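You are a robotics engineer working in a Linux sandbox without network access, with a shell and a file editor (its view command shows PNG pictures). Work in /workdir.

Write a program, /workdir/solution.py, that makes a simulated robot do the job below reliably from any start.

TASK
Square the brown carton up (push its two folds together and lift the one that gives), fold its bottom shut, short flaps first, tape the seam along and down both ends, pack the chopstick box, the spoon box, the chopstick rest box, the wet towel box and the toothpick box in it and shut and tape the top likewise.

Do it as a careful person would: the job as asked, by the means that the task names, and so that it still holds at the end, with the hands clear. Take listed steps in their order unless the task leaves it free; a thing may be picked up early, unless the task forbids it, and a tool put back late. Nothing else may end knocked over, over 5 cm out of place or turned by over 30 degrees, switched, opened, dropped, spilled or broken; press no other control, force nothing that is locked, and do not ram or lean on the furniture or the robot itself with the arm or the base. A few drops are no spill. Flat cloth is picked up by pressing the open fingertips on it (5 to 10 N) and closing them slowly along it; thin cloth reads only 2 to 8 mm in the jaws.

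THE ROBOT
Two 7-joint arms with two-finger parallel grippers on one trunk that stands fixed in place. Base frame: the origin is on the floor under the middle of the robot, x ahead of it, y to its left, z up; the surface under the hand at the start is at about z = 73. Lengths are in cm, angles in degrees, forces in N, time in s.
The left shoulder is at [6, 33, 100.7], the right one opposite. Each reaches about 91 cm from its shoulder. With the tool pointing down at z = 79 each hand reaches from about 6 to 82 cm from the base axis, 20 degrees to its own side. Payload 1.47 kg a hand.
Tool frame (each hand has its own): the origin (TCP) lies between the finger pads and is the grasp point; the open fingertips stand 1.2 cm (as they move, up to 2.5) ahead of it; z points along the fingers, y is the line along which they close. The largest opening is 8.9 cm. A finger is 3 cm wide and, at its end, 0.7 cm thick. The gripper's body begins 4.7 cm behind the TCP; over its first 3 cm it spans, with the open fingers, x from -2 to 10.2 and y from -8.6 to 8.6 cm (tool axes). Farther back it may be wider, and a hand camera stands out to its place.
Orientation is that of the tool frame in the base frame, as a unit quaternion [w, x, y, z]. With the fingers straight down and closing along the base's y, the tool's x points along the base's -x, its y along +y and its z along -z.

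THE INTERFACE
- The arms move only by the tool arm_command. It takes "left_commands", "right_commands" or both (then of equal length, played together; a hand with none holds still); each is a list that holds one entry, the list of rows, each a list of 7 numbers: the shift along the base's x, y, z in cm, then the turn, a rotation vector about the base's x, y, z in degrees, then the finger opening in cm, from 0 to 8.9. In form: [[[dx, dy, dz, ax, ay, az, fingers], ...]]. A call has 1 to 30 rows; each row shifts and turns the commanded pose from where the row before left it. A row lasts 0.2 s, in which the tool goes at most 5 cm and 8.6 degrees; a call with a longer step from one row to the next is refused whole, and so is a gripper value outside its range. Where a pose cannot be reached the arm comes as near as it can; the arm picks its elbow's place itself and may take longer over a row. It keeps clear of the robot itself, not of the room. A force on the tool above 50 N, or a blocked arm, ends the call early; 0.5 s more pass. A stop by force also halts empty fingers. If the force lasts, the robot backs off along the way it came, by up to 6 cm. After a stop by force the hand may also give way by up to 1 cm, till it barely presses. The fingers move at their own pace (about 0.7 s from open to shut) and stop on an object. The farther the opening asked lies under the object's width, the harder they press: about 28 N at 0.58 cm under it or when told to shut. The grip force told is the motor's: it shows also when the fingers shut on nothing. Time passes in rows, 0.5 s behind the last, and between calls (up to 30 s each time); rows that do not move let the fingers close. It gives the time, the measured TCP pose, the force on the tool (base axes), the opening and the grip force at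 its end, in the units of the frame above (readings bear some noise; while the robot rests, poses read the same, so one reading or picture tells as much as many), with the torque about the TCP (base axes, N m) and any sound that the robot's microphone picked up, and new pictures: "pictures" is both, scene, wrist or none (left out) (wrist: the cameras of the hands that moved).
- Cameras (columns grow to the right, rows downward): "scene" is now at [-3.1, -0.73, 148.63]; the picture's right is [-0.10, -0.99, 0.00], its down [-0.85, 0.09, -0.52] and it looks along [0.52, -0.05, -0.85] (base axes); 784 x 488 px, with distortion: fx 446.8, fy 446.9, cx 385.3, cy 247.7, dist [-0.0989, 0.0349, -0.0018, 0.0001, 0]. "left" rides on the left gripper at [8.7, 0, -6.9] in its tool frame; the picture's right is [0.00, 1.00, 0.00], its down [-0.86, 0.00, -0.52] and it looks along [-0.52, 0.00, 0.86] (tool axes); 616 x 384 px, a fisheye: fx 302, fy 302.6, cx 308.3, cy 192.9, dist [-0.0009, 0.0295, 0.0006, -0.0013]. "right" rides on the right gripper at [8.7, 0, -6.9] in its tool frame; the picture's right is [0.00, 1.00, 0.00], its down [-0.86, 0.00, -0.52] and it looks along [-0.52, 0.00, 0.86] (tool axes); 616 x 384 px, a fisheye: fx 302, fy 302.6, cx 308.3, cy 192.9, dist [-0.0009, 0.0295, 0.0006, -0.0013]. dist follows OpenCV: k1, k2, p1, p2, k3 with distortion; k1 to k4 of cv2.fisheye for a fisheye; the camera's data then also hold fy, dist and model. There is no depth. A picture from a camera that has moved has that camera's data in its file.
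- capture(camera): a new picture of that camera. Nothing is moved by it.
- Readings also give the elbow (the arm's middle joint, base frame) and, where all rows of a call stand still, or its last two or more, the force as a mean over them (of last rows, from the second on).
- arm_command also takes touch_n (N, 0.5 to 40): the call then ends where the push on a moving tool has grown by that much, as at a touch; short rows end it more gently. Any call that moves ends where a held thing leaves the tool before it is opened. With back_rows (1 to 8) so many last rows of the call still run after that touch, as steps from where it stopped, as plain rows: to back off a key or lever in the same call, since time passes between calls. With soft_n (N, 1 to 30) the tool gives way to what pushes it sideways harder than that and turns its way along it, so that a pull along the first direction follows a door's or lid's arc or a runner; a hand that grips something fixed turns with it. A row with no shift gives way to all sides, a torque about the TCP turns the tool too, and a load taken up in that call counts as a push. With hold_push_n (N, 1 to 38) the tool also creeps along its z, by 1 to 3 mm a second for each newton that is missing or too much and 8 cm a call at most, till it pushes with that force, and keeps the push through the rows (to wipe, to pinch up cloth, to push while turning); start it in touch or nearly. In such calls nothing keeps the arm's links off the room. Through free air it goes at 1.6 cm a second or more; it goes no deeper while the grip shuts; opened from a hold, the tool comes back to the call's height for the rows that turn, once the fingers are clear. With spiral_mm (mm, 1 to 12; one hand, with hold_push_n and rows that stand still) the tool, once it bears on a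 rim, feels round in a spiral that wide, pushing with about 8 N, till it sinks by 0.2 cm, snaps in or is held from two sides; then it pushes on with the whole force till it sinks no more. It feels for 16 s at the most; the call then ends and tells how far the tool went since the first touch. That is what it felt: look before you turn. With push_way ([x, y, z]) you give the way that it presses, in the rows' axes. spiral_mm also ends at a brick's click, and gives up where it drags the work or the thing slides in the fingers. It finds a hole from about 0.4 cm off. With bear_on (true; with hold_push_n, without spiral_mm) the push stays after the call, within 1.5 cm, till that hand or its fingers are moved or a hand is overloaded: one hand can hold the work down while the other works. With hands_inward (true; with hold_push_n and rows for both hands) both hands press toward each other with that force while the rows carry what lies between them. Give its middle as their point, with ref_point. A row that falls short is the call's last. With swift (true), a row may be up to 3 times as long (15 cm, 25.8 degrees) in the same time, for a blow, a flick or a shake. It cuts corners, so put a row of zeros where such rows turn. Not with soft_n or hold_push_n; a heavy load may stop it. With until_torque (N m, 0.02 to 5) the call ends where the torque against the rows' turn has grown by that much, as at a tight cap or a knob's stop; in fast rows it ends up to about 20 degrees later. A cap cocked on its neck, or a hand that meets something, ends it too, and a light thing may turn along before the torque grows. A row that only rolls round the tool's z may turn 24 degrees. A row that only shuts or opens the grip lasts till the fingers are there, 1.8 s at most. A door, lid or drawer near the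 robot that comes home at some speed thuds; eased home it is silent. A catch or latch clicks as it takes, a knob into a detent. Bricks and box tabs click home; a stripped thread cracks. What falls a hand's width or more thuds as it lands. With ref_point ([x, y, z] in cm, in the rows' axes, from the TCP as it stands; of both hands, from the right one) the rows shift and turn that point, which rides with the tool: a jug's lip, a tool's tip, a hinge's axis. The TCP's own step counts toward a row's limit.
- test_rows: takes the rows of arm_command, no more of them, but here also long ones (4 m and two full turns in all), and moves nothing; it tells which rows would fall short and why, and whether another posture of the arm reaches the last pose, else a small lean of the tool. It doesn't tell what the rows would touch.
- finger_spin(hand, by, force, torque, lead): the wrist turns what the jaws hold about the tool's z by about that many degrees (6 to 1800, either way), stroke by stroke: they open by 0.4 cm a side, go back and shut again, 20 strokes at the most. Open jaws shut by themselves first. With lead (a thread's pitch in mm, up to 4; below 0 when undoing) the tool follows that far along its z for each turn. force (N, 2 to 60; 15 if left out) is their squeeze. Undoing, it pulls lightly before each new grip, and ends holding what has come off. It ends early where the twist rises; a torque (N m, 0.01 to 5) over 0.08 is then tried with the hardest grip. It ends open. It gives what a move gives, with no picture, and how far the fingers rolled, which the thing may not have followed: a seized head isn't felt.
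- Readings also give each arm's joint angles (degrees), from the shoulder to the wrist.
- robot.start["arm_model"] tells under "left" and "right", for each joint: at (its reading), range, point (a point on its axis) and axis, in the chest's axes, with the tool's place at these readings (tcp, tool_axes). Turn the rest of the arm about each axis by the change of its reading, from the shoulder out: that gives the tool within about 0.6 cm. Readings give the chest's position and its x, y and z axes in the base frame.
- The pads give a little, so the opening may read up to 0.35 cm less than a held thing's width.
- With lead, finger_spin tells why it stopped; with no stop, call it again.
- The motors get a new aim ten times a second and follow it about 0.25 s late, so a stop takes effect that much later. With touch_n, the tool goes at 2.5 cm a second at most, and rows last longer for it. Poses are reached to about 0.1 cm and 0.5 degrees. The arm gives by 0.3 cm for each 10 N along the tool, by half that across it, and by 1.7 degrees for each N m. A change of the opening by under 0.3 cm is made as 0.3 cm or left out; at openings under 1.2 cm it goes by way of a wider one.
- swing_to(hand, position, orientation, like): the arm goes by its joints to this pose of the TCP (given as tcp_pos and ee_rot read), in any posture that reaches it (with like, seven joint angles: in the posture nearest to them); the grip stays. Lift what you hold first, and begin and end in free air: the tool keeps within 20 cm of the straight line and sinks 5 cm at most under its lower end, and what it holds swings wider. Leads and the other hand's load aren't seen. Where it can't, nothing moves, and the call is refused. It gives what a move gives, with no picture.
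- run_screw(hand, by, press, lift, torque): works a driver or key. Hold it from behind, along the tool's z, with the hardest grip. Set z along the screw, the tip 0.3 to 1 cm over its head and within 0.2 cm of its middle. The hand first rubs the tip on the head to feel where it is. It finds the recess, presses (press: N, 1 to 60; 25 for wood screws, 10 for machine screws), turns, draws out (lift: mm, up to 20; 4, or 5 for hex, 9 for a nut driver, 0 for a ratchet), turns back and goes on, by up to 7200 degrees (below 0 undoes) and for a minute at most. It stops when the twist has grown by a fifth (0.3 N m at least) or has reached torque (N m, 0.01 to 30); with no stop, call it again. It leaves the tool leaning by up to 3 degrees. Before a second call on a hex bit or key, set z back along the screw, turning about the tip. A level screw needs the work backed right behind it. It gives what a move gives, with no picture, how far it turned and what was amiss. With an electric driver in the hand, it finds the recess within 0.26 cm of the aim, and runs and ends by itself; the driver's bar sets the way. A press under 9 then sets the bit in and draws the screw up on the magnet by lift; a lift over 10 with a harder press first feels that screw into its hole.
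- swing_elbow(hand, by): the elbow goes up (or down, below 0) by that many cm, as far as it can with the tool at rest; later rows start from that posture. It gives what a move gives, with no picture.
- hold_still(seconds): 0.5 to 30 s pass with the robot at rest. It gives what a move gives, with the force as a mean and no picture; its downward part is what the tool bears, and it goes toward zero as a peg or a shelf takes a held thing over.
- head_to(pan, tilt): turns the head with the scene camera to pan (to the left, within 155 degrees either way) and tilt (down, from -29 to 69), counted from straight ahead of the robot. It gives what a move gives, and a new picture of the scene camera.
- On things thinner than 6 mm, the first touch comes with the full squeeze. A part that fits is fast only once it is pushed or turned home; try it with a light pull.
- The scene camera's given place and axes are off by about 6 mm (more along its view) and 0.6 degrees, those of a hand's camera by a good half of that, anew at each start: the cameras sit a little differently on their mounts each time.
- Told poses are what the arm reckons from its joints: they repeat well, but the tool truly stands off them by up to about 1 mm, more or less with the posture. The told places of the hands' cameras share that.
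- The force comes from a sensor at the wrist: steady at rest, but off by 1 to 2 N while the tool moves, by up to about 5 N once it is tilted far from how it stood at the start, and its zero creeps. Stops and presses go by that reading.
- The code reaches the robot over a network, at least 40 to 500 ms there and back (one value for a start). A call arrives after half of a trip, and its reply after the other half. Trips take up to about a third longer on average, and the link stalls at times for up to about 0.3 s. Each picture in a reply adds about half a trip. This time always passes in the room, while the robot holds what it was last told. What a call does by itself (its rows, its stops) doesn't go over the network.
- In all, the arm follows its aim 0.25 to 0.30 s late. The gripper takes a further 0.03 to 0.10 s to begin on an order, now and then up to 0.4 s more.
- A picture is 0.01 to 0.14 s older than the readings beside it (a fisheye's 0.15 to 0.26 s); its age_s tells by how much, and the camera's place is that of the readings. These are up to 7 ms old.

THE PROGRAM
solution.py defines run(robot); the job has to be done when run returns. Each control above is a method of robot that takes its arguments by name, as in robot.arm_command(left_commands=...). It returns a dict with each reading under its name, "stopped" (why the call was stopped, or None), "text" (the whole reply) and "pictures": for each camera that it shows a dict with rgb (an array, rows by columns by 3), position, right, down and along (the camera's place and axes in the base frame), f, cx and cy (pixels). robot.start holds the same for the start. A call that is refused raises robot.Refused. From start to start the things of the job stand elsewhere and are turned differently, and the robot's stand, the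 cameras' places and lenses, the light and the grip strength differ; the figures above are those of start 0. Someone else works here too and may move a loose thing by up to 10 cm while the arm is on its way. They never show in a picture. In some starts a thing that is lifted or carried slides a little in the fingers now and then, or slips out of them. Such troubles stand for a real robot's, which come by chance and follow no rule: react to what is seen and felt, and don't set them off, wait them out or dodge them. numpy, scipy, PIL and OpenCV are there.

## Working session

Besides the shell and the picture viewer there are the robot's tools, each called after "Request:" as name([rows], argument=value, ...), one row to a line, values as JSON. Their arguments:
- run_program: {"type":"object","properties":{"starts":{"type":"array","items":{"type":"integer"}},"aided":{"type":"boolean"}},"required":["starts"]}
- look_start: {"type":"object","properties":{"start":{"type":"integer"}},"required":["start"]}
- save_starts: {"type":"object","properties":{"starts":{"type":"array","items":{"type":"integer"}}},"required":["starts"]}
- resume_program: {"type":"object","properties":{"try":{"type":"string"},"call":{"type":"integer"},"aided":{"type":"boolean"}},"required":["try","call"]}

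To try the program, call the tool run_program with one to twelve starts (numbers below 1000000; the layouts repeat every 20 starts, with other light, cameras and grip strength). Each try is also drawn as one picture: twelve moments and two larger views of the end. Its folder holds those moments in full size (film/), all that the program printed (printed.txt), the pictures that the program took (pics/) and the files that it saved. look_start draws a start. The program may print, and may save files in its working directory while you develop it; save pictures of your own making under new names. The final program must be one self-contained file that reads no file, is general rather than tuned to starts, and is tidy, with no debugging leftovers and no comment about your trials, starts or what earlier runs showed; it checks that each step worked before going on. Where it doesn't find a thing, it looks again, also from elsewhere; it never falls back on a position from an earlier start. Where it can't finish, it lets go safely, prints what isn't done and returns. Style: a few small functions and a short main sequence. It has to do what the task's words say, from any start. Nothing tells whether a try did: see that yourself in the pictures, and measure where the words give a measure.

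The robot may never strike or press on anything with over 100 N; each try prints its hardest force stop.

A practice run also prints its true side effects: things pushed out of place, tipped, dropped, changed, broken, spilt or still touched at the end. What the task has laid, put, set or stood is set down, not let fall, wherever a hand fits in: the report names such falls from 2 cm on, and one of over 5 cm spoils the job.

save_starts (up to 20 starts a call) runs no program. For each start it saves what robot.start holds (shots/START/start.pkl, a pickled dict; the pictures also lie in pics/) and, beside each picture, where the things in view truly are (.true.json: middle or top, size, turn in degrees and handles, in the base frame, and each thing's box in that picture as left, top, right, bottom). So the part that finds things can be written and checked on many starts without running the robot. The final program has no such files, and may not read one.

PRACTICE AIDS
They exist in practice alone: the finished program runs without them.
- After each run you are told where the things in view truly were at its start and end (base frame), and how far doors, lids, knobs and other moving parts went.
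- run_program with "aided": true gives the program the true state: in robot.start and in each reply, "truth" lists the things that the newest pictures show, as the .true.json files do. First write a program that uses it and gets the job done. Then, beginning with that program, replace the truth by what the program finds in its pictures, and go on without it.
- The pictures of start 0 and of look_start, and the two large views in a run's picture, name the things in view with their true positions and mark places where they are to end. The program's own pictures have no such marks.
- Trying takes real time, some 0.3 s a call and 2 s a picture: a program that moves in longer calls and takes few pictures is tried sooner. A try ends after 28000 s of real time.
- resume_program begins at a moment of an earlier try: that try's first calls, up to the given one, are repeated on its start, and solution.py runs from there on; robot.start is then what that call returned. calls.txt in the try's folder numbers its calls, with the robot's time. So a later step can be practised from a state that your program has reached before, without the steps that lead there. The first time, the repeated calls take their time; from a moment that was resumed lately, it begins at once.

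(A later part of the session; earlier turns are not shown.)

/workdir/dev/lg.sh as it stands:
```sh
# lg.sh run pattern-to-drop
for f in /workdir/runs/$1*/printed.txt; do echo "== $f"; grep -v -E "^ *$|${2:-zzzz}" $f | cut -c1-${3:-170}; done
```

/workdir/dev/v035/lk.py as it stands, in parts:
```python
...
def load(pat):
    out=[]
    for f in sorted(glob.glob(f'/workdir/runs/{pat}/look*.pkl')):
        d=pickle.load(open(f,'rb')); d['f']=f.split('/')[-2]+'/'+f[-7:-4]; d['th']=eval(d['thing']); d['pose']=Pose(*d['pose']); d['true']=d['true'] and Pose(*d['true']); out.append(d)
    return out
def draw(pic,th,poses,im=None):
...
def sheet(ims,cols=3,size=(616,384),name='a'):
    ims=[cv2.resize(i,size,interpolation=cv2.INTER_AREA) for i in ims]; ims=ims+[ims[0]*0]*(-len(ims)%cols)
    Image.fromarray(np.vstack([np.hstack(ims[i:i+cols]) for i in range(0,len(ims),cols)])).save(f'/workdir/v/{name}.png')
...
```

```bash
cd /workdir; cat dev/square.py dev/flip.py dev/fold.py dev/tape.py dev/pack.py
```

```text
def square(body, board):
    """Open the flat carton into a tube that lies on a long wall."""
    flat = measure(body, FLAT, board)
    across, along = rot(Z, flat.yaw)[:, :2].T

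    def finger(hand, point, lean=0):
        return tips(point + Z * .7 * sin(lean), frame(-Z * cos(lean) - SIDE[hand] * along * sin(lean), across), 0)

    def lift(angle, loaded=1):
        load, lean = loaded * np.interp(angle, [12, 22, 40], [give, .7 * give, .25]), np.interp(angle, [15, 35], [0, 20])
        depth = np.interp(angle, [15, 45], [0, 1])
        point = right + along * (17 * (1 - cos(angle)) + load + (depth + 1) * sin(lean)) + Z * (17 * sin(angle) - .6 - depth)
        return finger('left', left - along * load), finger('right', point, lean)

    def carry(angle, press=0):
        load, slide = np.interp(angle, [15, 40, 80, 90], [.5, .7, .3, 0]), np.interp(angle, [45, 70], [0, 6])
        fold = left - along * (24.7 + .8 * sin(angle) + 17 * cos(angle) + slide - load) + Z * (17 * sin(angle) - .8 - press)
        fold += along * (.62 if angle < 70 else 1.3 * cos(angle) / sin(angle))
        return (finger('left', left - along * slide, np.interp(angle, [50, 80], [0, 25])),
                tips(fold, frame(along * sin(20) - Z * cos(20), across), 5, y=2.5))

    def both(pairs, **options):
        body.move(dict(zip(HANDS, zip(*pairs))), turn=4, **options)
        dbg(body, 'both')

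    def beside(hand, out, up, lean=0):
        return finger(hand, flat.place - across * 2.8 + along * SIDE[hand] * (20.8 + out) + Z * up, lean)

    for h in HANDS:
        body.prepare(h, [beside(h, -3, 10), beside(h, 2, 0), beside(h, -13, 12, 20)])
    body.move({h: [beside(h, -3, 10), beside(h, -3, 5)] for h in HANDS})
    require(not moved(body, flat), 'the carton has been moved')
    require(not body.move({h: [beside(h, -3, 2.2)] for h in HANDS}, touch_n=6), 'something lies on the carton')
    body.move({h: [beside(h, 2.8, 2.2), beside(h, 1.6, 1.8)] for h in HANDS}, step=1)
    for h in HANDS:
        body.nudge(h, -Z * 2.6, step=.3, touch_n=6)
        dbg(body, 'board', h)
        require(abs(body.pose(h)[0][2] - reach(0) - BOARD) < .5, 'no room beside the fold')
        body.nudge(h, Z * .2)
    require(body.nudge('right', along * 3.5, step=.25, touch_n=5), 'no carton between the fingers')
    left, right = [body.pose(h)[0] - Z * reach(0) for h in HANDS]
    dbg(body, 'gap', (left - right) @ along)
    require(abs((left - right) @ along - 43) < .8, 'the fingers are not on the folds')
    give = 0
    for _ in range(4):
        squeeze = (body.force('left') - body.force('right')) @ along / 2
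        if squeeze < 27:
            give += (30 - squeeze) / 22
            both([lift(2)], step=.4)
    both([lift(a) for a in (*np.arange(2.7, 9, .7), 10, 12, 14, 17, 20, 24)], step=.9)
    both([lift(a) for a in range(28, 65, 4)], step=.9)
    dbg(body, 'angles')
    both([lift(a, 0) for a in range(55, 10, -10)], step=2)
    fork = shifted(carry(15)[1], -along * 2)
    body.go('right', shifted(body.aim['right'], Z * 8 - along * .5), shifted(fork, Z * 8), fork, step=3)
    both([carry(a) for a in range(15, 85, 5)], step=1)
    body.go('right', carry(82, .8)[1], step=.3)
    body.go('left', shifted(body.aim['left'], along * 6 + Z * 14), shifted(body.aim['left'], along * 18 + Z * 22), step=3)
    body.go('right', *[carry(a, np.interp(a, [90, 120], [.8, .5]))[1] for a in (*range(85, 135, 5), 133, 135, 137, 138)], step=1)
    dbg(body, 'held')
    body.wait(9)
    body.go('right', *[carry(a)[1] for a in (130, 120, 110, 100, 94, 89)], step=1.5)
    body.go('right', shifted(body.aim['right'], Z * 1.5 - along), shifted(body.aim['right'], Z * 6 - along * 3), step=1.5)
    body.retire(*HANDS)
    dbg(body, 'angles')


def flip(body, shape, around, goal):
    """Press the end walls between both hands and roll the carton a quarter turn away from the robot."""
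    start = measure(body, shape, around)
    depth, _, height = size(shape) / 2

    def grip(hand, share, out=0, up=0):
        heading = rot(Z, start.yaw + share * (goal.yaw - start.yaw))
        roll, along = heading @ rot(Y, 90 * share), heading[:, 1] * SIDE[hand]
        middle = start.place + share * (goal.place - start.place) + Z * (height * cos(90 * share) + depth * sin(90 * share) + up)
        slant = roll @ rot(Y, -45) @ -Z
        return tips(middle + along * (12.4 + out) - roll[:, 0] * 1.2, frame(slant * sin(30) - along * cos(30), -slant), 3, x=1.5)

    def arc(hand, out):
        return [grip(hand, share, out, 1.5) for share in np.linspace(0, 1, 7)]

    for h in HANDS:
        body.prepare(h, [grip(h, 0, 10, 18), grip(h, 0, 3), *arc(h, 0)[::2], grip(h, 1, 8, 14)])
    body.move({h: [grip(h, 0, 10, 18), grip(h, 0, 9, 11)] for h in HANDS})
    require(not moved(body, start), 'the carton has been moved')
    require(not body.move({h: [grip(h, 0, 6, 2), grip(h, 0, 3)] for h in HANDS}, touch_n=12), 'something is in the way of the hands')
    out, rest = -.4, body.force('left') - body.force('right')
    for _ in range(6):
        body.move({h: [grip(h, 0, out)] for h in HANDS}, step=.5)
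        squeeze = (body.force('left') - body.force('right') - rest) @ rot(Z, start.yaw)[:, 1] / 2
        dbg(body, 'squeeze', out, squeeze)
        if squeeze > 11:
            break
        out -= (14 - squeeze) / 24
    require(squeeze > 11, 'no carton between the hands')
    body.move({h: arc(h, out) for h in HANDS}, step=2, turn=6, holding=True)
    body.move({h: [grip(h, 1, out, -1.5)] for h in HANDS}, step=.25, touch_n=3)
    dbg(body, 'down', body.pose('left')[0][2] - grip('left', 1)[0][2])
    body.move({h: [shifted(body.aim[h], rot(Z, goal.yaw)[:, 1] * SIDE[h] * 3)] for h in HANDS}, step=.7)
    body.move({h: [grip(h, 1, 5, 4), grip(h, 1, 10, 16)] for h in HANDS})
    body.retire(*HANDS)


def on_rim(shape, pose):
    """Function that gives the point so far along, across and above the middle of the rim that the flaps fold over."""
    return lambda along, across, up: pose.place + rot(Z, pose.yaw) @ vec(across, along, size(shape)[2] + up)


def leaning(hand, pose, angle, camera):
    return frame(rot(Z, pose.yaw) @ (-Z * cos(angle) - SIDE[hand] * Y * sin(angle)), rot(Z, pose.yaw) @ camera)


def fold(body, before, shape, around):
    """Fold the short flaps in and crease the long ones over them, so that the carton takes that shape once they are pressed."""
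    pose = measure(body, before, around)
    rim = on_rim(shape, pose)

    def short(hand, angle, off=0, up=0, lean=15):
        off += .2 + 1.5 * abs(cos(angle + lean))
        spot = rim(SIDE[hand] * (12.2 - 5 * sin(angle) + off * cos(angle)), -3.5, 5 * cos(angle) - .4 + up + off * sin(angle))
        return tips(spot, leaning(hand, pose, lean, SIDE[hand] * Y), 0)

    def both_short(along, up):
        return tips(rim(along, 3.6, up), leaning('left', pose, np.interp(up, [6, 13], [0, 22]), X), 8.9)

    def edge(side, along, angle, up=0):
        spot = rim(along, side * (8.9 - 8.5 * sin(angle)), 8.5 * cos(angle) + .2 * sin(angle) + .4 + up)
        return tips(spot, leaning('right', pose, 35, X), 0)

    def crease(side, along):
        body.go('right', edge(side, along, 0, 4), edge(side, along, 0, .8))
        require(body.go('right', edge(side, along, 0, -1.2), step=.3, touch_n=3), 'no flap under the finger')
        body.press('right', -Z, 16)
        level = body.aim['right'][0][2] - edge(side, along, 0)[0][2]
        body.go('right', *[edge(side, along, a, level) for a in (5, 10, 16, 22, 28, 35, 42, 50, 58)], step=.6)
        if side < 0:
            body.go('left', both_short(0, 6), both_short(0, 12), both_short(15, 15))
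        body.go('right', *[edge(side, along, a) for a in (68, 78, 89)], step=1)
        body.go('right', *[edge(side, along, a, .5) for a in (70, 55, 40)], edge(side, along, 30, 5), step=2)
        dbg(body, 'angles')

    body.prepare('left', [short('left', 0, 4, 12), short('left', 0), short('left', 104), both_short(4, 12), both_short(0, 0)])
    body.prepare('right', [short('right', 0, 4, 12), short('right', 0), short('right', 104), edge(-1, -10.5, 0), edge(1, 0, 0)])
    body.move({h: [short(h, 0, 4, 12), short(h, 0, 2.5, 6)] for h in HANDS})
    require(not moved(body, pose), 'the carton has been moved')
    body.move({h: [short(h, 0, 2)] for h in HANDS})
    body.move({h: [short(h, a) for a in range(0, 105, 13)] for h in HANDS}, step=1)
    dbg(body, 'angles')
    body.go('right', short('right', 102, lean=35))
    body.go('left', short('left', 60, 1), short('left', 60, 1, 12), both_short(4, 13), both_short(2.5, 7))
    body.go('left', both_short(2.5, 0), both_short(0, 0), both_short(0, -1), step=1)
    body.go('right', short('right', 90, 2, lean=35), shifted(short('right', 90, 12, lean=35), rim(-8, 0, 0) - rim(0, 0, 0)), edge(-1, -12, 0, 6))
    dbg(body, 'angles')
    crease(-1, -10.5)
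    crease(1, 0)
    body.retire(*HANDS)


def pin(body, shape, pose):
    """Press both long flaps shut with the left hand."""
    def fork(up):
        return tips(on_rim(shape, pose)(7, 0, up + .6), leaning('left', pose, 25, Y), 8)

    body.prepare('left', [fork(14), fork(0)])
    body.go('left', fork(14), fork(7))
    body.go('left', fork(.5), step=1)
    gone = body.press('left', -Z, 22)
    dbg(body, 'angles')
    require(gone > .5, 'the long flaps do not lie flat')


def tape(body, shape, pose, side, bias):
    """Roll one strip up the right end, along the seam and down the left end, the left hand holding the carton.

    side is -1 where the gun is held by its other face; bias shifts the strip across the seam."""
    rim, along = on_rim(shape, pose), rot(Z, pose.yaw)[:, 1]

    def roller(place, up, tilt=0):
        tilt = tilt if side > 0 else np.interp(tilt, [-25, 15, 60], [-33, -15, 48])
        down, behind = -Z * cos(tilt) - along * sin(tilt), Z * sin(tilt) - along * cos(tilt)
        return rim(place, bias, up) - down * 18.25 + behind * 3.35 * side, frame(np.cross(behind, down), down), 0

    def roll(*way):
        blocked = body.go('right', *way, holding=True, step=.8, turn=4, touch_n=14)
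        dbg(body, 'roll', body.pose('right')[0] + body.pose('right')[1] @ vec(18.25, 3.35 * side, 0) - rim(0, 0, 0), body.heard)
        require(not blocked and 'rip' in body.heard, 'the tape does not take')
        body.heard = ''

    def finger(place, out, up, lean=0):
        return tips(rim(place, out, up), rot(Z, pose.yaw) @ frame(X * sin(lean) - Z * cos(lean), X), 0)

    over, back = [finger(42, 5, 25, 30), finger(22, 8, 29, 40), finger(0, 4, 24, 20), finger(-3, 0, 3)], []
    try:
        body.go('right', roller(-20, 4), roller(-17, -2, -25), roller(-16, -6, -25), roller(-14.8, -6, -25), step=2, holding=True)
        dbg(body, 'gun')
        rest, body.heard = body.force('right'), ''
        wall = -14.8 + body.press('right', along, 6.5, 7, 4, rest)
        roll(roller(wall, 0, -25))
        body.go('right', roller(-13.1, 1.3, -15), roller(-12.2, 2.1, 5), roller(-11.2, 2, 15), step=1, turn=4, holding=True)
        level = 2
        for place, tilt in ((-7, 15), (-2, 15), (4, 30), (10, 50)):
            level -= body.press('right', -Z, 7.5, 25 - tilt / 4, 2, rest)
            if place == 4:
                body.go('left', shifted(body.aim['left'], Z * 3), shifted(body.aim['left'], Z * 12 + along * 12), over[0])
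            roll(roller(place, level, tilt))
        back = over[::-1]
        body.go('left', *over[1:], finger(-3, 0, 1.2))
        body.press('left', -Z, 18, most=2.5)
        level -= body.press('right', -Z, 7, 12, 1.2, rest)
        corner = [roller(place, level + up, 60) for place, up in ((13.6, .3), (14.5, -.9), (14.4, -2))]
        body.go('right', roller(12.4, level, 55), *corner, step=.7, turn=4, holding=True)
        wall = 14.4 - body.press('right', -along, 6, 10, 3.2, rest)
        dbg(body, 'corner', body.heard)
        roll(roller(wall, -6, 60))
        dbg(body, 'gun')
    finally:
        body.nudge('right', along * np.sign((body.aim['right'][0] - pose.place) @ along) * 2 + Z, step=1)
        body.go('left', *back)
        body.retire('left')
        body.go('right', shifted(body.aim['right'], Z * 10), roller(-5, 6, 10), roller(-20, 4))


def taped(body, shape, pose):
    """Look at the carton from either end: does tape show all along the seam and down both end walls?"""
    rim, views, ratios = on_rim(shape, pose), {}, []
    for hand, side in SIDE.items():
        axes = rot(Z, pose.yaw) @ rot(X, -30 * side) @ frame(X * sin(23) - Z * cos(23), X)
        views[hand] = [(rim(27 * side, 0, 21) - axes @ vec(8.7, 0, -6.9), axes, 8.9)]
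        body.prepare(hand, views[hand])
    body.move(views)
    for hand, side in SIDE.items():
        lane = [(place, .3) for place in range(1, 12, 2)] + [(12.1, -1), (12.1, -3)]
        spots = np.array([[rim(place * side, across, up) for across in (-5.5, -1, 1, 5.5)] for place, up in lane])
        picture = body.look(hand)
        red, _, blue = cv2.split(cv2.remap(blur(picture['rgb'], 2), pixels(picture, spots), None, cv2.INTER_LINEAR) + 1)
        ratios.append((blue / red)[:, 1:3].mean(1) / (blue / red)[:, ::3].mean(1))
        dbg(body, 'inspect', pose, ratios[-1])
    body.retire(*HANDS)
    return np.max(ratios) < .85


def seal(body, shape, around, board, home, passes):
    """Pin the long flaps down and tape them; passes notes which strips were heard to be laid from end to end."""
    pose = measure(body, shape, around)
    pin(body, shape, pose)
    pose = measure(body, shape, pose)
    gun = take_gun(body, board, home, pose)
    passes.append(False)
    try:
        tape(body, shape, pose, face(gun), (.2, -.4, -1.1)[len(passes) % 3])
        passes[-1] = True
    finally:
        if body.state['right_width'] > 1:
            with suppress(Trouble):
                put_gun(body, gun, home, pose)
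    body.retire('right')
    require(taped(body, shape, measure(body, shape, pose)) or sum(passes) > 1, 'the strip has a gap')


def find_box(body, box, board):
    return find(body, [box], board, .45, HANDS, span=(24, 58), turns=range(-90, 90, 6))


def stow(body, box, slot, pose, spot):
    """Set a box down lengthwise in the open carton, then push it to a long wall if its slot says so."""
    hand, (along, side, floor), (length, width, height) = 'left' if spot.place[1] > pose.place[1] else 'right', slot, size(box)
    hold, aside, turn = .7 if length > 20 else height - 1.8, min(0, 5 - abs(along)), 90 if along <= 0 else -90

    def grip(spot, up, opening=0):
        outward = (spot.place - SHOULDER[hand]) * [1, 1, 0]
        lean = np.interp(np.linalg.norm(outward), [17, 25, 68, 84], [-14, 0, 0, 38])
        axes = rot(np.cross(outward, Z), lean) @ frame(-Z, rot(Z, spot.yaw)[:, 0])
        inward = unit(outward) * lean * max(0, up - 6) / 20
        return tips(spot.place - inward + Z * (hold + up), axes, width, x=aside)[:2] + (opening,)

    def inside(across, up, opening=0, shift=0, pitch=0):
        axes = rot(Z, pose.yaw) @ rot(Z, turn) @ frame(-Z, X) @ rot(Y, pitch)
        return tips(pose.place + rot(Z, pose.yaw) @ vec(across, along + shift, up + hold), axes, width, x=aside)[:2] + (opening,)

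    def pusher(across, up):
        axes = rot(Z, pose.yaw) @ frame(X * across - Z * 15, Y * turn)
        return tips(pose.place + rot(Z, pose.yaw) @ vec(across, along, floor + up), axes, 0, x=aside)

    def carry(spot):
        halfway = (grip(spot, 23)[0] + entry[0][0]) / 2, rot(Z, (spot.yaw + pose.yaw + turn) / 2) @ frame(-Z, X), 0
        return [grip(spot, 6), grip(spot, 23), halfway, entry[0]]

    def way(spot):
        return [viewpoints(hand, spot)[0], grip(spot, 0), *carry(spot), inside(side, floor)]

    def cost(spot):
        camera = np.abs(spot.place + rot(Z, spot.yaw)[:, 0] * 10 - pose.place)
        return body.plan(hand, way(spot))[0] + 50 * (camera[0] < 13 and camera[1] < 16)

    steps = [(26, 1.2, 25), (20, 1.2, 25), (12, -.6, 25)] if length > 20 else [(22, -along / 2, 0), (9, -along / 2, 0)]
    entry = [inside(side, up, 0, shift, pitch) for up, shift, pitch in (*steps, (8, 0, 0))]
    spot = min(spot, spot._replace(yaw=spot.yaw % 360 - 180), key=cost)
    body.prepare(hand, way(spot))
    spot = approach(body, hand, [box], spot, lambda spot: [grip(spot, up, width + 2.4) for up in (16, 6)])
    require(not body.go(hand, grip(spot, 0, width + 2.4), step=.6, touch_n=4), f'something is in the way of the {box.name}')
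    try:
        require(height - .6 < body.grip(hand, 0) < width + .6, f'the {box.name} is not in the jaws')
        dbg(body, 'grip')
        body.go(hand, grip(spot, 4), step=1, holding=True)
        body.go(hand, *carry(spot), step=3, holding=True)
        dbg(body, 'box', box.name, hand)
        body.go(hand, *entry[1:], inside(side, -.5), step=.5, turn=3, touch_n=4, holding=True)
        level = body.aim[hand][0][2] - inside(side, 0)[0][2]
        dbg(body, 'set down', level - floor)
        if level + height > 9.8:
            body.go(hand, *[w for w in entry[::-1] if w[0][2] > body.aim[hand][0][2]], *carry(spot)[::-1], step=3, holding=True)
            body.go(hand, grip(spot, -1), step=.5, touch_n=4)
            raise Trouble(f'the {box.name} does not go in')
    finally:
        body.grip(hand, width + .7)
    body.nudge(hand, Z * 3.4, step=1)
    if abs(side) == 1 and level < floor + 1.5:
        behind, wall = side * (-.6 - width / 2), side * (7.7 - width)
        body.go(hand, *[pusher(behind, height + 1.5)] * 3, pusher(behind, 1.4), pusher(wall, 1.4), pusher(0, 4), step=.7)
        dbg(body, 'pushed')
    body.go(hand, inside(0, 23, body.aim[hand][2], -along / 2))
    dbg(body, 'box', box.name, hand)
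    body.retire(hand)


def pack(body, box, slot, around, board, areas):
    """Bring a box into the carton, unless it has slipped in; areas notes how much of its colour showed there each time."""
    pose = measure(body, HALF_SHUT, around)
    areas.append(showing(body.seen['right'], box.colour, pose._replace(thing=carton(16, 5, 23))).sum())
    dbg(body, 'area', box.name, areas)
    if areas[-1] < areas[0] + 10:
        stow(body, box, slot, pose, find_box(body, box, board))
```

```bash
cd /workdir; cat dev/lk.py; grep -E 'TROUBLE|AIDED|SHORT|Stopped|DONE|Error|REFUSED' runs/035_start*/printed.txt | cut -c1-220; ls runs/035_start21 runs/035_start21/film
```

```text
import sys,pickle,glob,time
exec(open('/workdir/dev/base.py').read()+open('/workdir/dev/see.py').read())
np.set_printoptions(precision=1,suppress=True,linewidth=200)
from PIL import Image
def load(pat):
    out=[]
    for f in sorted(glob.glob(f'/workdir/runs/{pat}/look*.pkl')):
        d=pickle.load(open(f,'rb')); d['f']=f.split('/')[-2]+'/'+f[-7:-4]; d['th']=eval(d['thing']); d['pose']=Pose(*d['pose']); d['true']=d['true'] and Pose(*d['true']); out.append(d)
    return out
def draw(pic,th,poses,im=None):
    im=pic['rgb'].copy() if im is None else im
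    for p,col in zip(poses,((0,255,0),(255,0,255),(0,255,255))):
        if p is None: continue
        for part in th.parts:
            P=p.place+part@rot(Z,p.yaw).T; P=np.concatenate([P[:,None]*t+P[None]*(1-t) for t in np.linspace(0,1,9)]).reshape(-1,3)
            u=pixels(pic,P); u=u[(u!=-1).all(1)]
            if len(u): cv2.polylines(im,[np.int32(cv2.convexHull(u)*16)],True,col,1,cv2.LINE_AA,4)
    return im
def sheet(ims,cols=3,size=(616,384),name='a'):
    ims=[cv2.resize(i,size,interpolation=cv2.INTER_AREA) for i in ims]; ims=ims+[ims[0]*0]*(-len(ims)%cols)
    Image.fromarray(np.vstack([np.hstack(ims[i:i+cols]) for i in range(0,len(ims),cols)])).save(f'/workdir/v/{name}.png')
def err(p,t): return np.r_[(p.place-t.place)[:2],(p.yaw-t.yaw+90)%180-90]
runs/035_start0/printed.txt:TROUBLE pack: something is in the way of the chopstick rest box
runs/035_start0/printed.txt:TROUBLE pack: something is in the way of the chopstick rest box
runs/035_start0/printed.txt:TROUBLE pack: something is in the way of the chopstick rest box
runs/035_start0/printed.txt:TROUBLE pack: something is in the way of the chopstick rest box
runs/035_start0/printed.txt:TROUBLE pack: something is in the way of the chopstick rest box
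runs/035_start0/printed.txt:TROUBLE pack: something is in the way of the chopstick rest box
runs/035_start0/printed.txt:Stopped: something is in the way of the chopstick rest box. Not done: packing the chopstick rest box, packing the wet towel box, packing the toothpick box, folding the top, taping the top, put
runs/035_start2/printed.txt:TROUBLE pack: stopped in row 4 (left hand): the held thing left the tool; the commanded pose is now the measured one
runs/035_start2/printed.txt:DONE
runs/035_start21/printed.txt:TROUBLE seal: stopped in row 9 (right hand): the held thing left the tool; the commanded pose is now the measured one
runs/035_start21/printed.txt:TROUBLE seal: the tape gun is not where it was seen
runs/035_start21/printed.txt:TROUBLE seal: the tape gun is not where it was seen
runs/035_start21/printed.txt:TROUBLE seal: the tape gun is not where it was seen
runs/035_start21/printed.txt:TROUBLE seal: the tape gun is not where it was seen
runs/035_start21/printed.txt:TROUBLE seal: the handle is not in the jaws
runs/035_start21/printed.txt:Stopped: the handle is not in the jaws. Not done: taping the bottom, putting the tape gun aside, laying it on its side, standing it upright, packing the chopstick box, packing the spoon box, 
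runs/035_start26/printed.txt:DONE
runs/035_start28/printed.txt:DONE
runs/035_start29/printed.txt:TROUBLE seal: stopped in row 5 (right hand): the held thing left the tool; the commanded pose is now the measured one
runs/035_start29/printed.txt:TROUBLE seal: the tape gun stood on its edge
runs/035_start29/printed.txt:  412 SHORT [ 35.5 -31.2  96.6] 10.58785757123309 70.43809144182683 [-121.5, -65.7, 107.2, 75.7, 174.7, -94.6, 102.0]
runs/035_start29/printed.txt:TROUBLE seal: the right hand feels nothing to press on
runs/035_start29/printed.txt:  413 SHORT [ 17.  -26.9 121.5] 33.696759305495206 70.42844954935693 [-121.4, -64.7, 106.7, 75.7, 174.1, -94.9, 101.3]
runs/035_start29/printed.txt:  413 REFUSED
runs/035_start29/printed.txt:  419 SHORT [ 44.   -8.5 152.3] 34.370545847154816 59.97509967948097 [-142.2, -51.1, 65.9, 20.0, 76.7, 86.7, 77.3]
runs/035_start29/printed.txt:TROUBLE seal: the right hand fell short of its aim
runs/035_start29/printed.txt:  422 SHORT [ 43.3 -25.5 124.1] 34.32195192992711 59.983074256905 [-107.2, -77.8, 75.3, 107.6, 96.3, 53.5, 29.5]
runs/035_start29/printed.txt:TROUBLE seal: the tape does not take
runs/035_start29/printed.txt:TROUBLE seal: the tape does not take
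runs/035_start29/printed.txt:Stopped: the tape does not take. Not done: taping the bottom, putting the tape gun aside, laying it on its side, standing it upright, packing the chopstick box, packing the spoon box, packing
runs/035_start31/printed.txt:TROUBLE seal: the tape does not take
runs/035_start31/printed.txt:  530 SHORT [ 39.8  34.  102.7] 2.9974780066753532 0.7575463568880192 [66.4, 43.9, 21.0, 76.9, -109.6, 84.2, -121.2]
runs/035_start31/printed.txt:  532 SHORT [ 39.6  36.  103.7] 3.6035539004657267 0.7575463568880192 [66.5, 44.2, 21.0, 76.4, -109.6, 84.2, -121.4]
runs/035_start31/printed.txt:TROUBLE seal: the right hand fell short of its aim
runs/035_start31/printed.txt:Stopped: stopped in row 8 (left hand): the force on the tool passed its limit at 60 N (the readings are from after the stop); the commanded pose is now the measured one. Not done: taping the 
runs/035_start33/printed.txt:TROUBLE square: no room beside the fold
runs/035_start33/printed.txt:TROUBLE square: no room beside the fold
runs/035_start33/printed.txt:TROUBLE square: no room beside the fold
runs/035_start33/printed.txt:TROUBLE seal: stopped in row 17 (right hand): the held thing left the tool; the commanded pose is now the measured one
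runs/035_start33/printed.txt:TROUBLE seal: the tape gun is not where it was seen
runs/035_start33/printed.txt:TROUBLE seal: the tape gun is not where it was seen
runs/035_start33/printed.txt:TROUBLE seal: the tape gun is not where it was seen
runs/035_start33/printed.txt:TROUBLE seal: the tape gun is not where it was seen
runs/035_start33/printed.txt:TROUBLE seal: the tape gun stood on its edge
runs/035_start33/printed.txt:Stopped: the tape gun stood on its edge. Not done: taping the bottom, putting the tape gun aside, laying it on its side, standing it upright, packing the chopstick box, packing the spoon box,
runs/035_start36/printed.txt:TROUBLE seal: the tape does not take
runs/035_start36/printed.txt:TROUBLE seal: something is in the way of the handle
runs/035_start36/printed.txt:TROUBLE seal: something is in the way of the handle
runs/035_start36/printed.txt:TROUBLE seal: something is in the way of the handle
runs/035_start36/printed.txt:TROUBLE seal: something is in the way of the handle
runs/035_start36/printed.txt:TROUBLE seal: something is in the way of the handle
runs/035_start36/printed.txt:Stopped: something is in the way of the handle. Not done: taping the bottom, putting the tape gun aside, laying it on its side, standing it upright, packing the chopstick box, packing the spo
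runs/035_start37/printed.txt:DONE
runs/035_start38/printed.txt:TROUBLE pack: something is in the way of the wet towel box
runs/035_start38/printed.txt:TROUBLE pack: something is in the way of the wet towel box
runs/035_start38/printed.txt:TROUBLE pack: something is in the way of the wet towel box
runs/035_start38/printed.txt:TROUBLE pack: something is in the way of the wet towel box
runs/035_start38/printed.txt:TROUBLE pack: something is in the way of the wet towel box
runs/035_start38/printed.txt:TROUBLE pack: something is in the way of the wet towel box
runs/035_start38/printed.txt:Stopped: something is in the way of the wet towel box. Not done: packing the wet towel box, packing the toothpick box, folding the top, taping the top, putting the tape gun back
runs/035_start39/printed.txt:   AIDED
runs/035_start39/printed.txt:DONE
runs/035_start21:
calls.txt
film
film.png
look001.pkl
look002.pkl
look003.pkl
look004.pkl
look005.pkl
look006.pkl
look007.pkl
look008.pkl
look009.pkl
look010.pkl
look011.pkl
look012.pkl
look013.pkl
look014.pkl
look015.pkl
look016.pkl
look017.pkl
look018.pkl
look019.pkl
look020.pkl
look021.pkl
look022.pkl
look023.pkl
look024.pkl
look025.pkl
look026.pkl
look027.pkl
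look028.pkl
look029.pkl
look030.pkl
look031.pkl
look032.pkl
look033.pkl
look034.pkl
look035.pkl
look036.pkl
look037.pkl
look038.pkl
look039.pkl
look040.pkl
look041.pkl
look042.pkl
look043.pkl
look044.pkl
look045.pkl
look046.pkl
look047.pkl
look048.pkl
look049.pkl
look050.pkl
look051.pkl
look052.pkl
look053.pkl
look054.pkl
look055.pkl
look056.pkl
look057.pkl
look058.pkl
look059.pkl
look060.pkl
look061.pkl
look062.pkl
look063.pkl
look064.pkl
look065.pkl
look066.pkl
look067.pkl
look068.pkl
look069.pkl
look070.pkl
look071.pkl
look072.pkl
look073.pkl
pics
printed.txt
solution.py

runs/035_start21/film:
00_0s.png
01_58s.png
02_110s.png
03_186s.png
04_275s.png
05_340s.png
06_382s.png
07_438s.png
08_528s.png
09_592s.png
10_609s.png
11_648s.png
```

```bash
cd /workdir; sh dev/lg.sh 035_start0 'both|squeeze|swing|board |press' 170 | tail -50; sh dev/lg.sh 035_start38 'both|squeeze|swing|board |press' 170 | tail -40 | head -24
```

```text
  714 angles W 89.9 - 90.1 B 89.8 - 90.1 90.1 T 1.4 1.4 - 1.1 [60.1, 0.1, 79.0] -90.0 90
  718 find HALF_SHUT [51.5  0.5] 0.0 q 0.44 err [0.1 0.4 0. ]
  723 survey HALF_SHUT [51.7  0.2] -0.1 q 0.79 err [ 0.3  0.1 -0.1]
  726 area chopstick rest box [np.float32(0.0), np.float32(0.0), np.float32(0.0)]
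  726 find BOXES[2] [39.5 32.5] 84 q 0.62 err [-0.8 -0.6 -3. ]
  732 survey BOXES[2] [40.3 33.1] 86.6 q 0.47 err [-0.   0.  -0.4]
  736 survey BOXES[2] [40.  33.1] 87.3 q 0.93 err [-0.3  0.   0.3]
  740 bare chopstick rest box 11.0
  745 survey BOXES[2] [40.3 33.1] 87.1 q 0.42 err [-0.   0.   0.1]
  748 survey BOXES[2] [40.  33.1] 87.2 q 0.95 err [-0.3  0.   0.2]
  752 bare chopstick rest box 2.0
TROUBLE pack: something is in the way of the chopstick rest box
  756 angles W 89.9 - 90.1 B 89.8 - 90.1 90.1 T 1.4 1.4 - 1.1 [60.1, 0.1, 79.0] -90.0 90
  759 find HALF_SHUT [51.5  0.5] 0.0 q 0.44 err [0.1 0.4 0. ]
  764 survey HALF_SHUT [51.7  0.2] -0.1 q 0.80 err [ 0.3  0.1 -0.1]
  767 area chopstick rest box [np.float32(0.0), np.float32(0.0), np.float32(0.0), np.float32(0.0)]
  767 find BOXES[2] [39.5 32.5] 84 q 0.62 err [-0.8 -0.6 -3. ]
  774 survey BOXES[2] [40.3 33.1] 86.8 q 0.48 err [-0.   0.  -0.2]
  777 survey BOXES[2] [40.  33.1] 87.4 q 0.96 err [-0.3 -0.   0.4]
  781 bare chopstick rest box 12.0
  786 survey BOXES[2] [40.3 33.1] 87.0 q 0.43 err [-0.  0. -0.]
  790 survey BOXES[2] [40.  33.1] 87.8 q 0.90 err [-0.3  0.   0.8]
  795 bare chopstick rest box 1.0
TROUBLE pack: something is in the way of the chopstick rest box
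  798 angles W 89.9 - 90.1 B 89.8 - 90.1 90.1 T 1.4 1.4 - 1.1 [60.1, 0.1, 79.0] -90.0 90
  802 find HALF_SHUT [51.5  0.5] 0.0 q 0.44 err [0.1 0.4 0. ]
  808 survey HALF_SHUT [51.7  0.2] -0.2 q 0.81 err [ 0.3  0.1 -0.2]
  811 area chopstick rest box [np.float32(0.0), np.float32(0.0), np.float32(0.0), np.float32(0.0), np.float32(0.0)]
  811 find BOXES[2] [39.5 32.5] 84 q 0.61 err [-0.8 -0.6 -3. ]
  818 survey BOXES[2] [40.3 33.1] 87.1 q 0.47 err [-0.   0.   0.1]
  822 survey BOXES[2] [40.  33.1] 87.3 q 0.94 err [-0.3 -0.   0.3]
  827 bare chopstick rest box 13.0
  832 survey BOXES[2] [40.3 33.1] 87.1 q 0.43 err [-0.   0.   0.1]
  836 survey BOXES[2] [40.  33.1] 87.2 q 0.94 err [-0.3  0.   0.2]
  841 bare chopstick rest box 2.0
TROUBLE pack: something is in the way of the chopstick rest box
  844 angles W 89.9 - 90.1 B 89.8 - 90.1 90.1 T 1.4 1.4 - 1.1 [60.1, 0.1, 79.0] -90.0 90
  848 find HALF_SHUT [51.5  0.5] 0.0 q 0.44 err [0.1 0.4 0. ]
  853 survey HALF_SHUT [51.7  0.2] -0.1 q 0.79 err [ 0.3  0.1 -0.1]
  857 area chopstick rest box [np.float32(0.0), np.float32(0.0), np.float32(0.0), np.float32(0.0), np.float32(0.0), np.float32(0.0)]
  857 find BOXES[2] [39.5 32.5] 84 q 0.61 err [-0.8 -0.6 -3. ]
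  864 survey BOXES[2] [40.2 33.1] 86.9 q 0.47 err [-0.1 -0.  -0.1]
  868 survey BOXES[2] [40.1 33.1] 87.5 q 0.94 err [-0.2 -0.   0.5]
  873 bare chopstick rest box 11.0
  878 survey BOXES[2] [40.3 33.1] 87.0 q 0.43 err [-0. -0. -0.]
  881 survey BOXES[2] [40.  33.1] 87.4 q 0.95 err [-0.3 -0.   0.4]
  885 bare chopstick rest box 2.0
TROUBLE pack: something is in the way of the chopstick rest box
  889 angles W 89.9 - 90.1 B 89.8 - 90.1 90.1 T 1.4 1.4 - 1.1 [60.1, 0.1, 79.0] -90.0 90
Stopped: something is in the way of the chopstick rest box. Not done: packing the chopstick rest box, packing the wet towel box, packing the toothpick box, folding the to
  759 bare wet towel box 2.0
TROUBLE pack: something is in the way of the wet towel box
  762 angles W 89.8 - - B 89.8 - 90.1 90.1 T 1.4 - -0.7 - [67.1, -0.1, 79.0] -89.0 90
  767 find HALF_SHUT [59.  -0.5] 0.0 q 0.35 err [ 0.6 -0.2 -1. ]
  773 survey HALF_SHUT [58.3 -0.2] 1.0 q 0.56 err [-0.1  0.1  0. ]
  776 area wet towel box [np.float32(2.0), np.float32(0.0), np.float32(0.0)]
  776 find BOXES[3] [69.5 35.5] -90 q 0.44 err [ 0.2 -1.1 -1. ]
  783 find again BOXES[3] [69.  35.5] -90 q 0.68 err [-0.3 -1.1 -1. ]
  792 survey BOXES[3] [69.1 36.9] 89.9 q 0.96 err [-0.2  0.3 -1.1]
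  796 bare wet towel box 2.0
TROUBLE pack: something is in the way of the wet towel box
  799 angles W 89.8 - - B 89.8 - 90.1 90.1 T 1.4 - -0.7 - [67.1, -0.1, 79.0] -89.0 90
  804 find HALF_SHUT [59.  -0.5] 0.0 q 0.35 err [ 0.6 -0.2 -1. ]
  810 survey HALF_SHUT [58.3 -0.2] 1.1 q 0.55 err [-0.1  0.1  0.1]
  813 area wet towel box [np.float32(2.0), np.float32(0.0), np.float32(0.0), np.float32(0.0)]
  813 find BOXES[3] [69.5 35.5] -90 q 0.44 err [ 0.2 -1.1 -1. ]
  820 find again BOXES[3] [69.  35.5] -90 q 0.68 err [-0.3 -1.1 -1. ]
  827 survey BOXES[3] [69.1 36.9] 90.4 q 0.96 err [-0.2  0.3 -0.6]
  831 bare wet towel box 1.0
TROUBLE pack: something is in the way of the wet towel box
  835 angles W 89.8 - - B 89.8 - 90.1 90.1 T 1.4 1.4 -0.7 - [67.1, -0.1, 79.0] -89.0 90
  840 find HALF_SHUT [59.  -0.5] 0.0 q 0.35 err [ 0.6 -0.2 -1. ]
  845 survey HALF_SHUT [58.3 -0.2] 1.1 q 0.57 err [-0.1  0.1  0.1]
  849 area wet towel box [np.float32(2.0), np.float32(0.0), np.float32(0.0), np.float32(0.0), np.float32(1.0)]
```

```bash
cd /workdir; tail -30 runs/035_start0/calls.txt | cut -c1-330; python3 - <<'E'
import sys; sys.path.insert(0,'dev')
exec(open('dev/lk.py').read())
ims=[]
for r in ('035_start0','035_start38'):
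    L=load(r); d=[x for x in L if x['tag']=='survey'][-1]; s=[x for x in L if x['tag']=='find'][-1]
    print(r,{k:(v['centre'],v['yaw'],v.get('size')) for k,v in s['truth'].items() if k.endswith(('box','carton','board'))})
    ims+= [draw(d['picture'],d['th'],[d['pose']]), draw(s['picture'],s['th'],[s['pose']])]
sheet(ims,2,(784,488))
E
```

```text
419 844.1 s arm_command
420 844.4 s capture
421 847.6 s arm_command
422 847.9 s capture
423 849.1 s swing_to
424 851.6 s arm_command
425 852.9 s hold_still
426 853.2 s capture
427 856.7 s arm_command
428 857.0 s capture
429 860.1 s swing_to
430 862.8 s arm_command
431 864.0 s hold_still
432 864.3 s capture
433 866.7 s arm_command
434 868.0 s hold_still
435 868.3 s capture
436 872.9 s arm_command
437 873.1 s capture
438 876.5 s arm_command
439 877.8 s hold_still
440 878.1 s capture
441 880.0 s arm_command
442 881.2 s hold_still
443 881.5 s capture
444 885.3 s arm_command
445 885.6 s capture
446 888.8 s arm_command
447 889.0 s capture
448 892.4 s arm_command
035_start0 {'brown carton': ([60.1, 0.1, 79.0], -90.0, [24.0, 10.1, 0.4]), 'chopstick box': ([57.9, 0.1, 76.0], -90.0, [22.5, 4.2, 3.0]), 'spoon box': ([45.6, 4.2, 76.3], -89.0, [14.0, 5.0, 3.6]), 'chopstick rest box': ([40.3, 33.1, 75.3], -93.0, [11.0, 4.5, 3.0]), 'wet towel box': ([48.4, 36.8, 75.6], 74.0, [12.5, 5.0, 3.6]), 'toothpick box': ([59.9, 30.8, 75.4], -14.0, [7.5, 4.2, 3.2])}
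035_start38 {'brown carton': ([67.1, -0.1, 79.0], -89.0, [24.0, 10.1, 0.4]), 'chopstick box': ([64.8, -0.3, 76.0], 91.0, [22.5, 4.2, 3.0]), 'spoon box': ([52.3, 3.5, 76.3], -89.0, [14.0, 5.0, 3.6]), 'chopstick rest box': ([58.6, -5.6, 76.0], -89.0, [11.0, 4.5, 3.0]), 'wet towel box': ([69.3, 36.6, 75.6], -89.0, [12.5, 5.0, 3.6]), 'toothpick box': ([77.3, 38.9, 75.4], 167.0, [7.5, 4.2, 3.2])}
```

View /workdir/v/a.png

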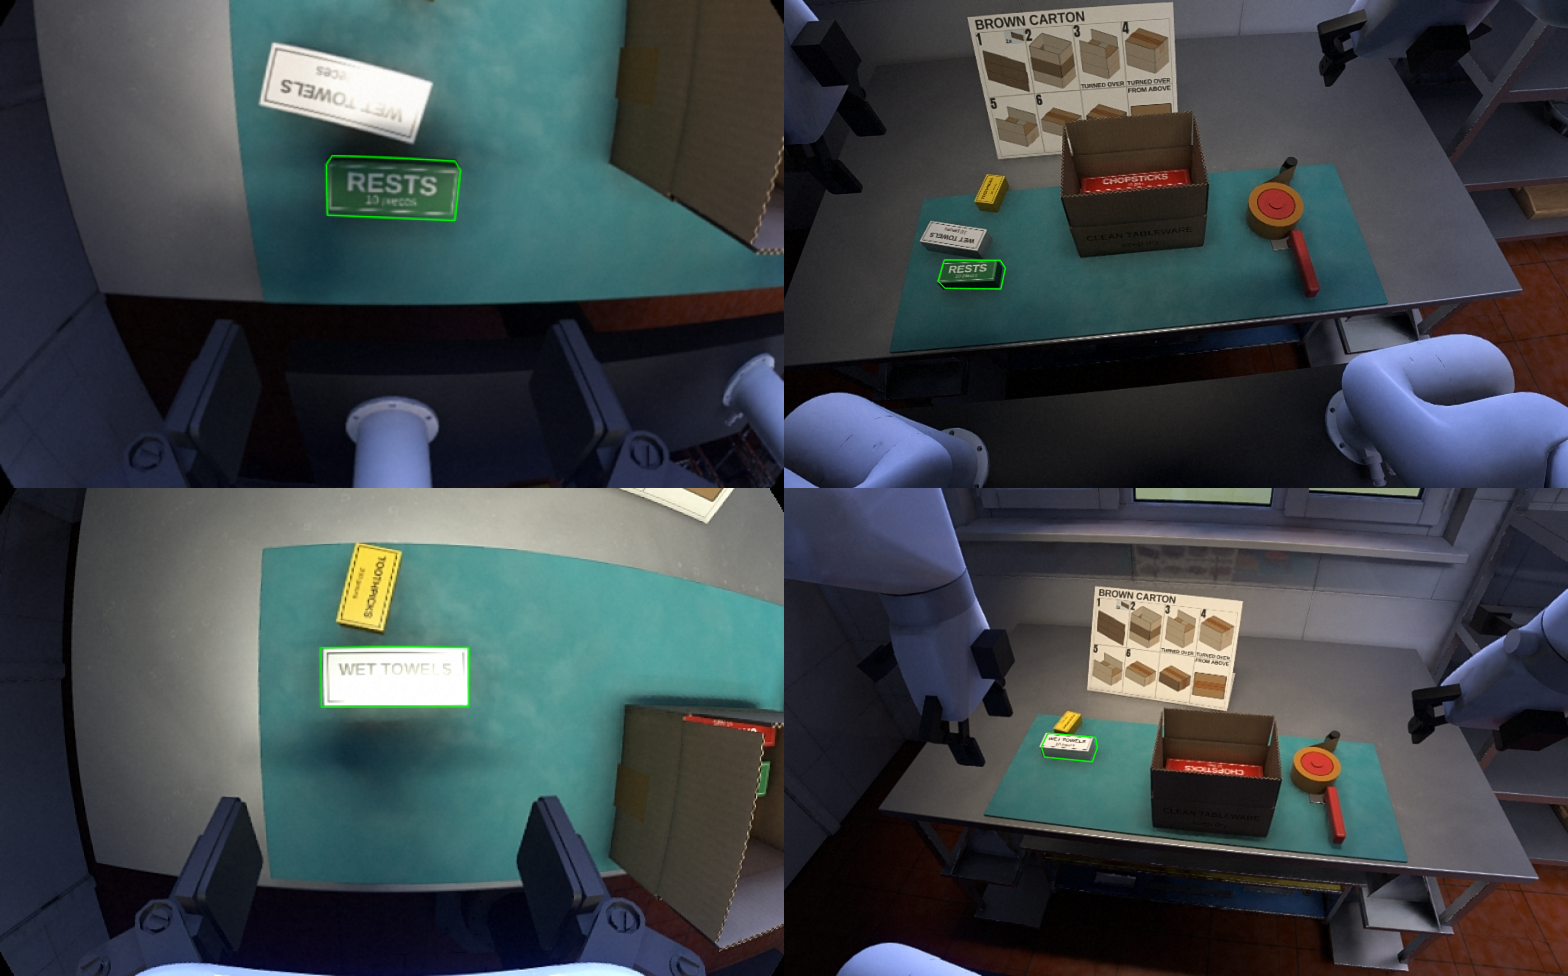

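```bash
cd /workdir; for s in 36 31; do sh dev/lg.sh 035_start$s 'both|squeeze|swing|board |find |bare' 175 | awk '/survey GUNS/{c++} c>2' | tail -n +8 | grep -n '' | awk -F: '$1>14' | cut -d: -f2- | head -75; echo ======; done
```

```text
  363 press left 22 [20.4  1.9]
  363 angles W 89.9 - 90.1 B 90.0 90.0 90.3 90.3 T -0.0 - -1.1 2.8 [38.5, 0.1, 87.4] -91.0 90
  368 survey HALF_SHUT [47.3 -1. ] -1.0 q 0.88 err [-0.  -0.9 -0. ]
  375 survey GUNS[0] [ 42.7 -40.8] 32.1 q 0.55 err None
TROUBLE seal: something is in the way of the handle
  382 angles W 89.9 - 90.1 B 89.6 89.6 87.7 86.0 T -0.0 - - 2.7 [38.6, 0.1, 87.4] -91.0 90
  383 STOP stopped in row 4 (left hand): the held thing left the tool; the commanded pose is now the 
  392 survey HALF_SHUT [47.3 -0. ] -1.4 q 0.76 err [ 0.1 -0.1 -0.4]
  405 press left 22 [20.3  1.9]
  405 angles W 89.9 - 90.1 B 90.0 90.0 90.3 90.3 T -0.0 - -1.9 3.2 [38.8, 0.2, 87.4] -92.0 90
  409 survey HALF_SHUT [47.5 -1. ] -1.5 q 0.88 err [-0.1 -0.9  0.5]
  418 survey GUNS[0] [ 42.7 -40.8] 32.2 q 0.58 err None
TROUBLE seal: something is in the way of the handle
  424 angles W 89.9 - 90.1 B 89.6 89.6 87.9 86.0 T -0.0 - - 3.1 [38.9, 0.2, 87.4] -92.0 90
  426 STOP stopped in row 4 (left hand): the held thing left the tool; the commanded pose is now the 
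  434 survey HALF_SHUT [47.5 -0. ] -1.9 q 0.76 err [-0.   0.1  0.1]
  447 press left 22 [20.2  1.9]
  447 angles W 89.9 - 90.1 B 90.0 90.0 90.3 90.3 T -0.0 - -1.9 2.9 [39.0, 0.3, 87.4] -92.0 90
  451 survey HALF_SHUT [47.7 -1. ] -2.0 q 0.86 err [ 0. -1. -0.]
  459 survey GUNS[0] [ 42.7 -40.8] 32.1 q 0.55 err None
TROUBLE seal: something is in the way of the handle
  466 angles W 89.9 - 90.1 B 89.6 89.6 87.6 85.8 T -0.0 - - 2.9 [39.1, 0.3, 87.4] -92.0 90
  468 STOP stopped in row 4 (left hand): the held thing left the tool; the commanded pose is now the 
  475 survey HALF_SHUT [47.6  0. ] -2.2 q 0.76 err [ 0.  -0.1 -0.2]
  489 press left 22 [20.1  1.9]
  489 angles W 89.9 - 90.1 B 90.0 90.0 90.3 90.3 T -0.0 - -2.3 3.2 [39.2, 0.4, 87.4] -92.0 90
  494 survey HALF_SHUT [47.9 -0.9] -2.4 q 0.86 err [ 0.  -0.9  0.6]
  502 survey GUNS[0] [ 42.7 -40.8] 32.1 q 0.57 err None
TROUBLE seal: something is in the way of the handle
  509 angles W 89.9 - 90.1 B 89.6 89.6 87.8 85.9 T -0.0 - - 3.0 [39.3, 0.5, 87.4] -93.0 90
  510 STOP stopped in row 4 (left hand): the held thing left the tool; the commanded pose is now the 
Stopped: something is in the way of the handle. Not done: taping the bottom, putting the tape gun aside, laying it on its side, standing it upright, packing the chopstick box,
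======
  267 angles W 89.7 89.7 90.3 B 86.4 86.8 37.8 41.4 T 0.0 - - 1.8 [38.6, 0.9, 87.4] -88.0 90
  277 survey HALF_SHUT [47.2  1.2] 2.6 q 0.40 err [-0.1 -0.   0.6]
  281 survey HALF_SHUT [48.3  1.3] 2.3 q 0.45 err [1.  0.1 0.3]
  299 press left 22 [16.3  2. ]
  299 angles W 92.1 92.1 87.9 B 89.2 89.6 84.4 67.9 T 0.0 - - -3.9 [35.5, 0.9, 87.1] -90.0 89
  306 survey HALF_SHUT [43.9  1.1] 1.1 q 0.63 err [-0.2 -0.   0.1]
  314 survey GUNS[0] [ 36.5 -23.5] 1.1 q 0.49 err None
  318 survey GUNS[0] [ 36.6 -23.6] 1.1 q 0.35 err None
  321 survey GUNS[0] [ 36.5 -23.6] 0.8 q 0.68 err None
  335 grip 27.6 l[48.4  9.  94. ]F[ 1  0 16]w8.4 r[ 37.3 -23.6  76.8]F[0 0 0]w2.2
  339 gun [ 3.8 -1.8  0. ] 66 T [-0.17, -0.15, 0.14] F [-1.8, 1.3, -0.5]
  349 gun [ 3.8 -1.8  0. ] 89 T [-0.04, -0.05, 0.13] F [2.0, -1.1, -4.3]
  354 press right 6.5 [6.5 2.6]
  357 roll [ -0.2 -12.5   0. ] rip, rip l[48.4  9.1 94. ]F[ 1  2 15]w8.4 r[ 43.9 -22.  107.7]F[ 2 -5 -3]w2.2
  371 press right 7.5 [7.  1.5]
  373 roll [-0.1 -8.1  0.5]  l[48.4  9.2 93.9]F[ 1  4 13]w8.4 r[ 43.7  -4.8 111.4]F[  3 -10  -1]w2.9
  376 STOP stopped in row 3 (left hand): the held thing left the tool; the commanded pose is now the 
      moved red tape gun [43.9, -9.3, 108.8] [40.8, -21.7, 76.7] 1.0 0
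  395 gun down 0.04 r[ 36.6 -23.5  76.8]F[-2 -1 -1]w2.2
TROUBLE seal: the tape does not take
  399 angles W 91.7 91.7 88.3 B 88.5 88.8 52.3 42.0 T 0.0 - - - [35.3, 4.5, 87.4] -84.0 90
  408 survey HALF_SHUT [43.9  5.6] 6.7 q 0.53 err [-0.1  0.2  0.7]
  423 press left 22 [20.2  1.8]
  423 angles W 91.8 - 88.2 B 90.0 90.0 90.3 90.3 T 0.0 - 4.7 2.0 [35.7, 4.6, 87.4] -84.0 90
  430 survey HALF_SHUT [44.2  5.8] 6.6 q 0.64 err [-0.2  0.3  0.6]
  439 survey GUNS[0] [ 36.8 -23.4] 1.6 q 0.49 err None
  443 survey GUNS[2] [ 38.9 -30.1] 7.6 q 0.12 err None
  447 survey GUNS[0] [ 36.7 -23.6] 1.8 q 0.57 err None
  463 grip 27.3 l[43.4 13.2 94.3]F[-1  0 19]w8.3 r[ 37.5 -23.6  76.8]F[1 0 0]w2.2
  467 gun [ 3.7 -1.7  0.1] 67 T [-0.18, -0.18, 0.12] F [-1.7, 1.2, -0.3]
  477 gun [ 3.7 -1.8  0.2] 89 T [-0.06, 0.01, 0.27] F [1.9, -2.1, -3.7]
  482 press right 6.5 [5.7 2.5]
  485 roll [  0.4 -12.9  -0.2] rip, rip l[43.4 13.2 94.3]F[-1  2 18]w8.4 r[ 45.8 -17.5 107.6]F[ 2 -6 -3]w2.2
  494 press right 7.5 [7.6 1.3]
  496 roll [-0.2 -7.3  0.9] riprip l[43.4 13.2 94.3]F[-1  1 18]w8.3 r[ 43.7   0.1 111.9]F[ 2 -2  4]w2.2
  496 press right 7.5 [7.4 0. ]
  499 roll [-0.7 -2.4  0.9] rip l[43.4 13.2 94.3]F[-1  1 18]w8.4 r[ 43.2   5.  111.9]F[ 2 -2  4]w2.2
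  499 press right 7.5 [7.5 0. ]
  501 STOP stopped in row 3 (left hand): the held thing left the tool; the commanded pose is now the 
  510 roll [-1.5  3.7  1. ] rip, rip r[ 41.9  15.7 111. ]F[ 2 -2 -2]w2.2
  512 press right 7.5 [7.3 0.4]
  517 roll [-2.1  9.3  1. ] riprip, rip, rip r[ 40.6  27.2 107.5]F[ 2 -2  2]w2.2
  528 press left 18 [16.3  2.2]
  528 press right 7 [6.4 0. ]
  530 SHORT [ 39.8  34.  102.7] 2.9974780066753532 0.7575463568880192 [66.4, 43.9, 21.0, 76.9, -109.6, 84.2, -121.2]
  532 SHORT [ 39.6  36.  103.7] 3.6035539004657267 0.7575463568880192 [66.5, 44.2, 21.0, 76.4, -109.6, 84.2, -121.4]
  534 STOP stopped in row 6 (right hand): the force on the tool passed its limit at 69 N (the reading
TROUBLE seal: the right hand fell short of its aim
  534 angles W 91.7 91.7 88.3 B 90.0 90.0 90.3 90.3 T - - 6.8 - [35.4, 4.6, 87.4] -84.0 90
  536 STOP stopped in row 8 (left hand): the force on the tool passed its limit at 60 N (the readings
Stopped: stopped in row 8 (left hand): the force on the tool passed its limit at 60 N (the readings are from after the stop); the commanded pose is now the measured one. Not d
======
```

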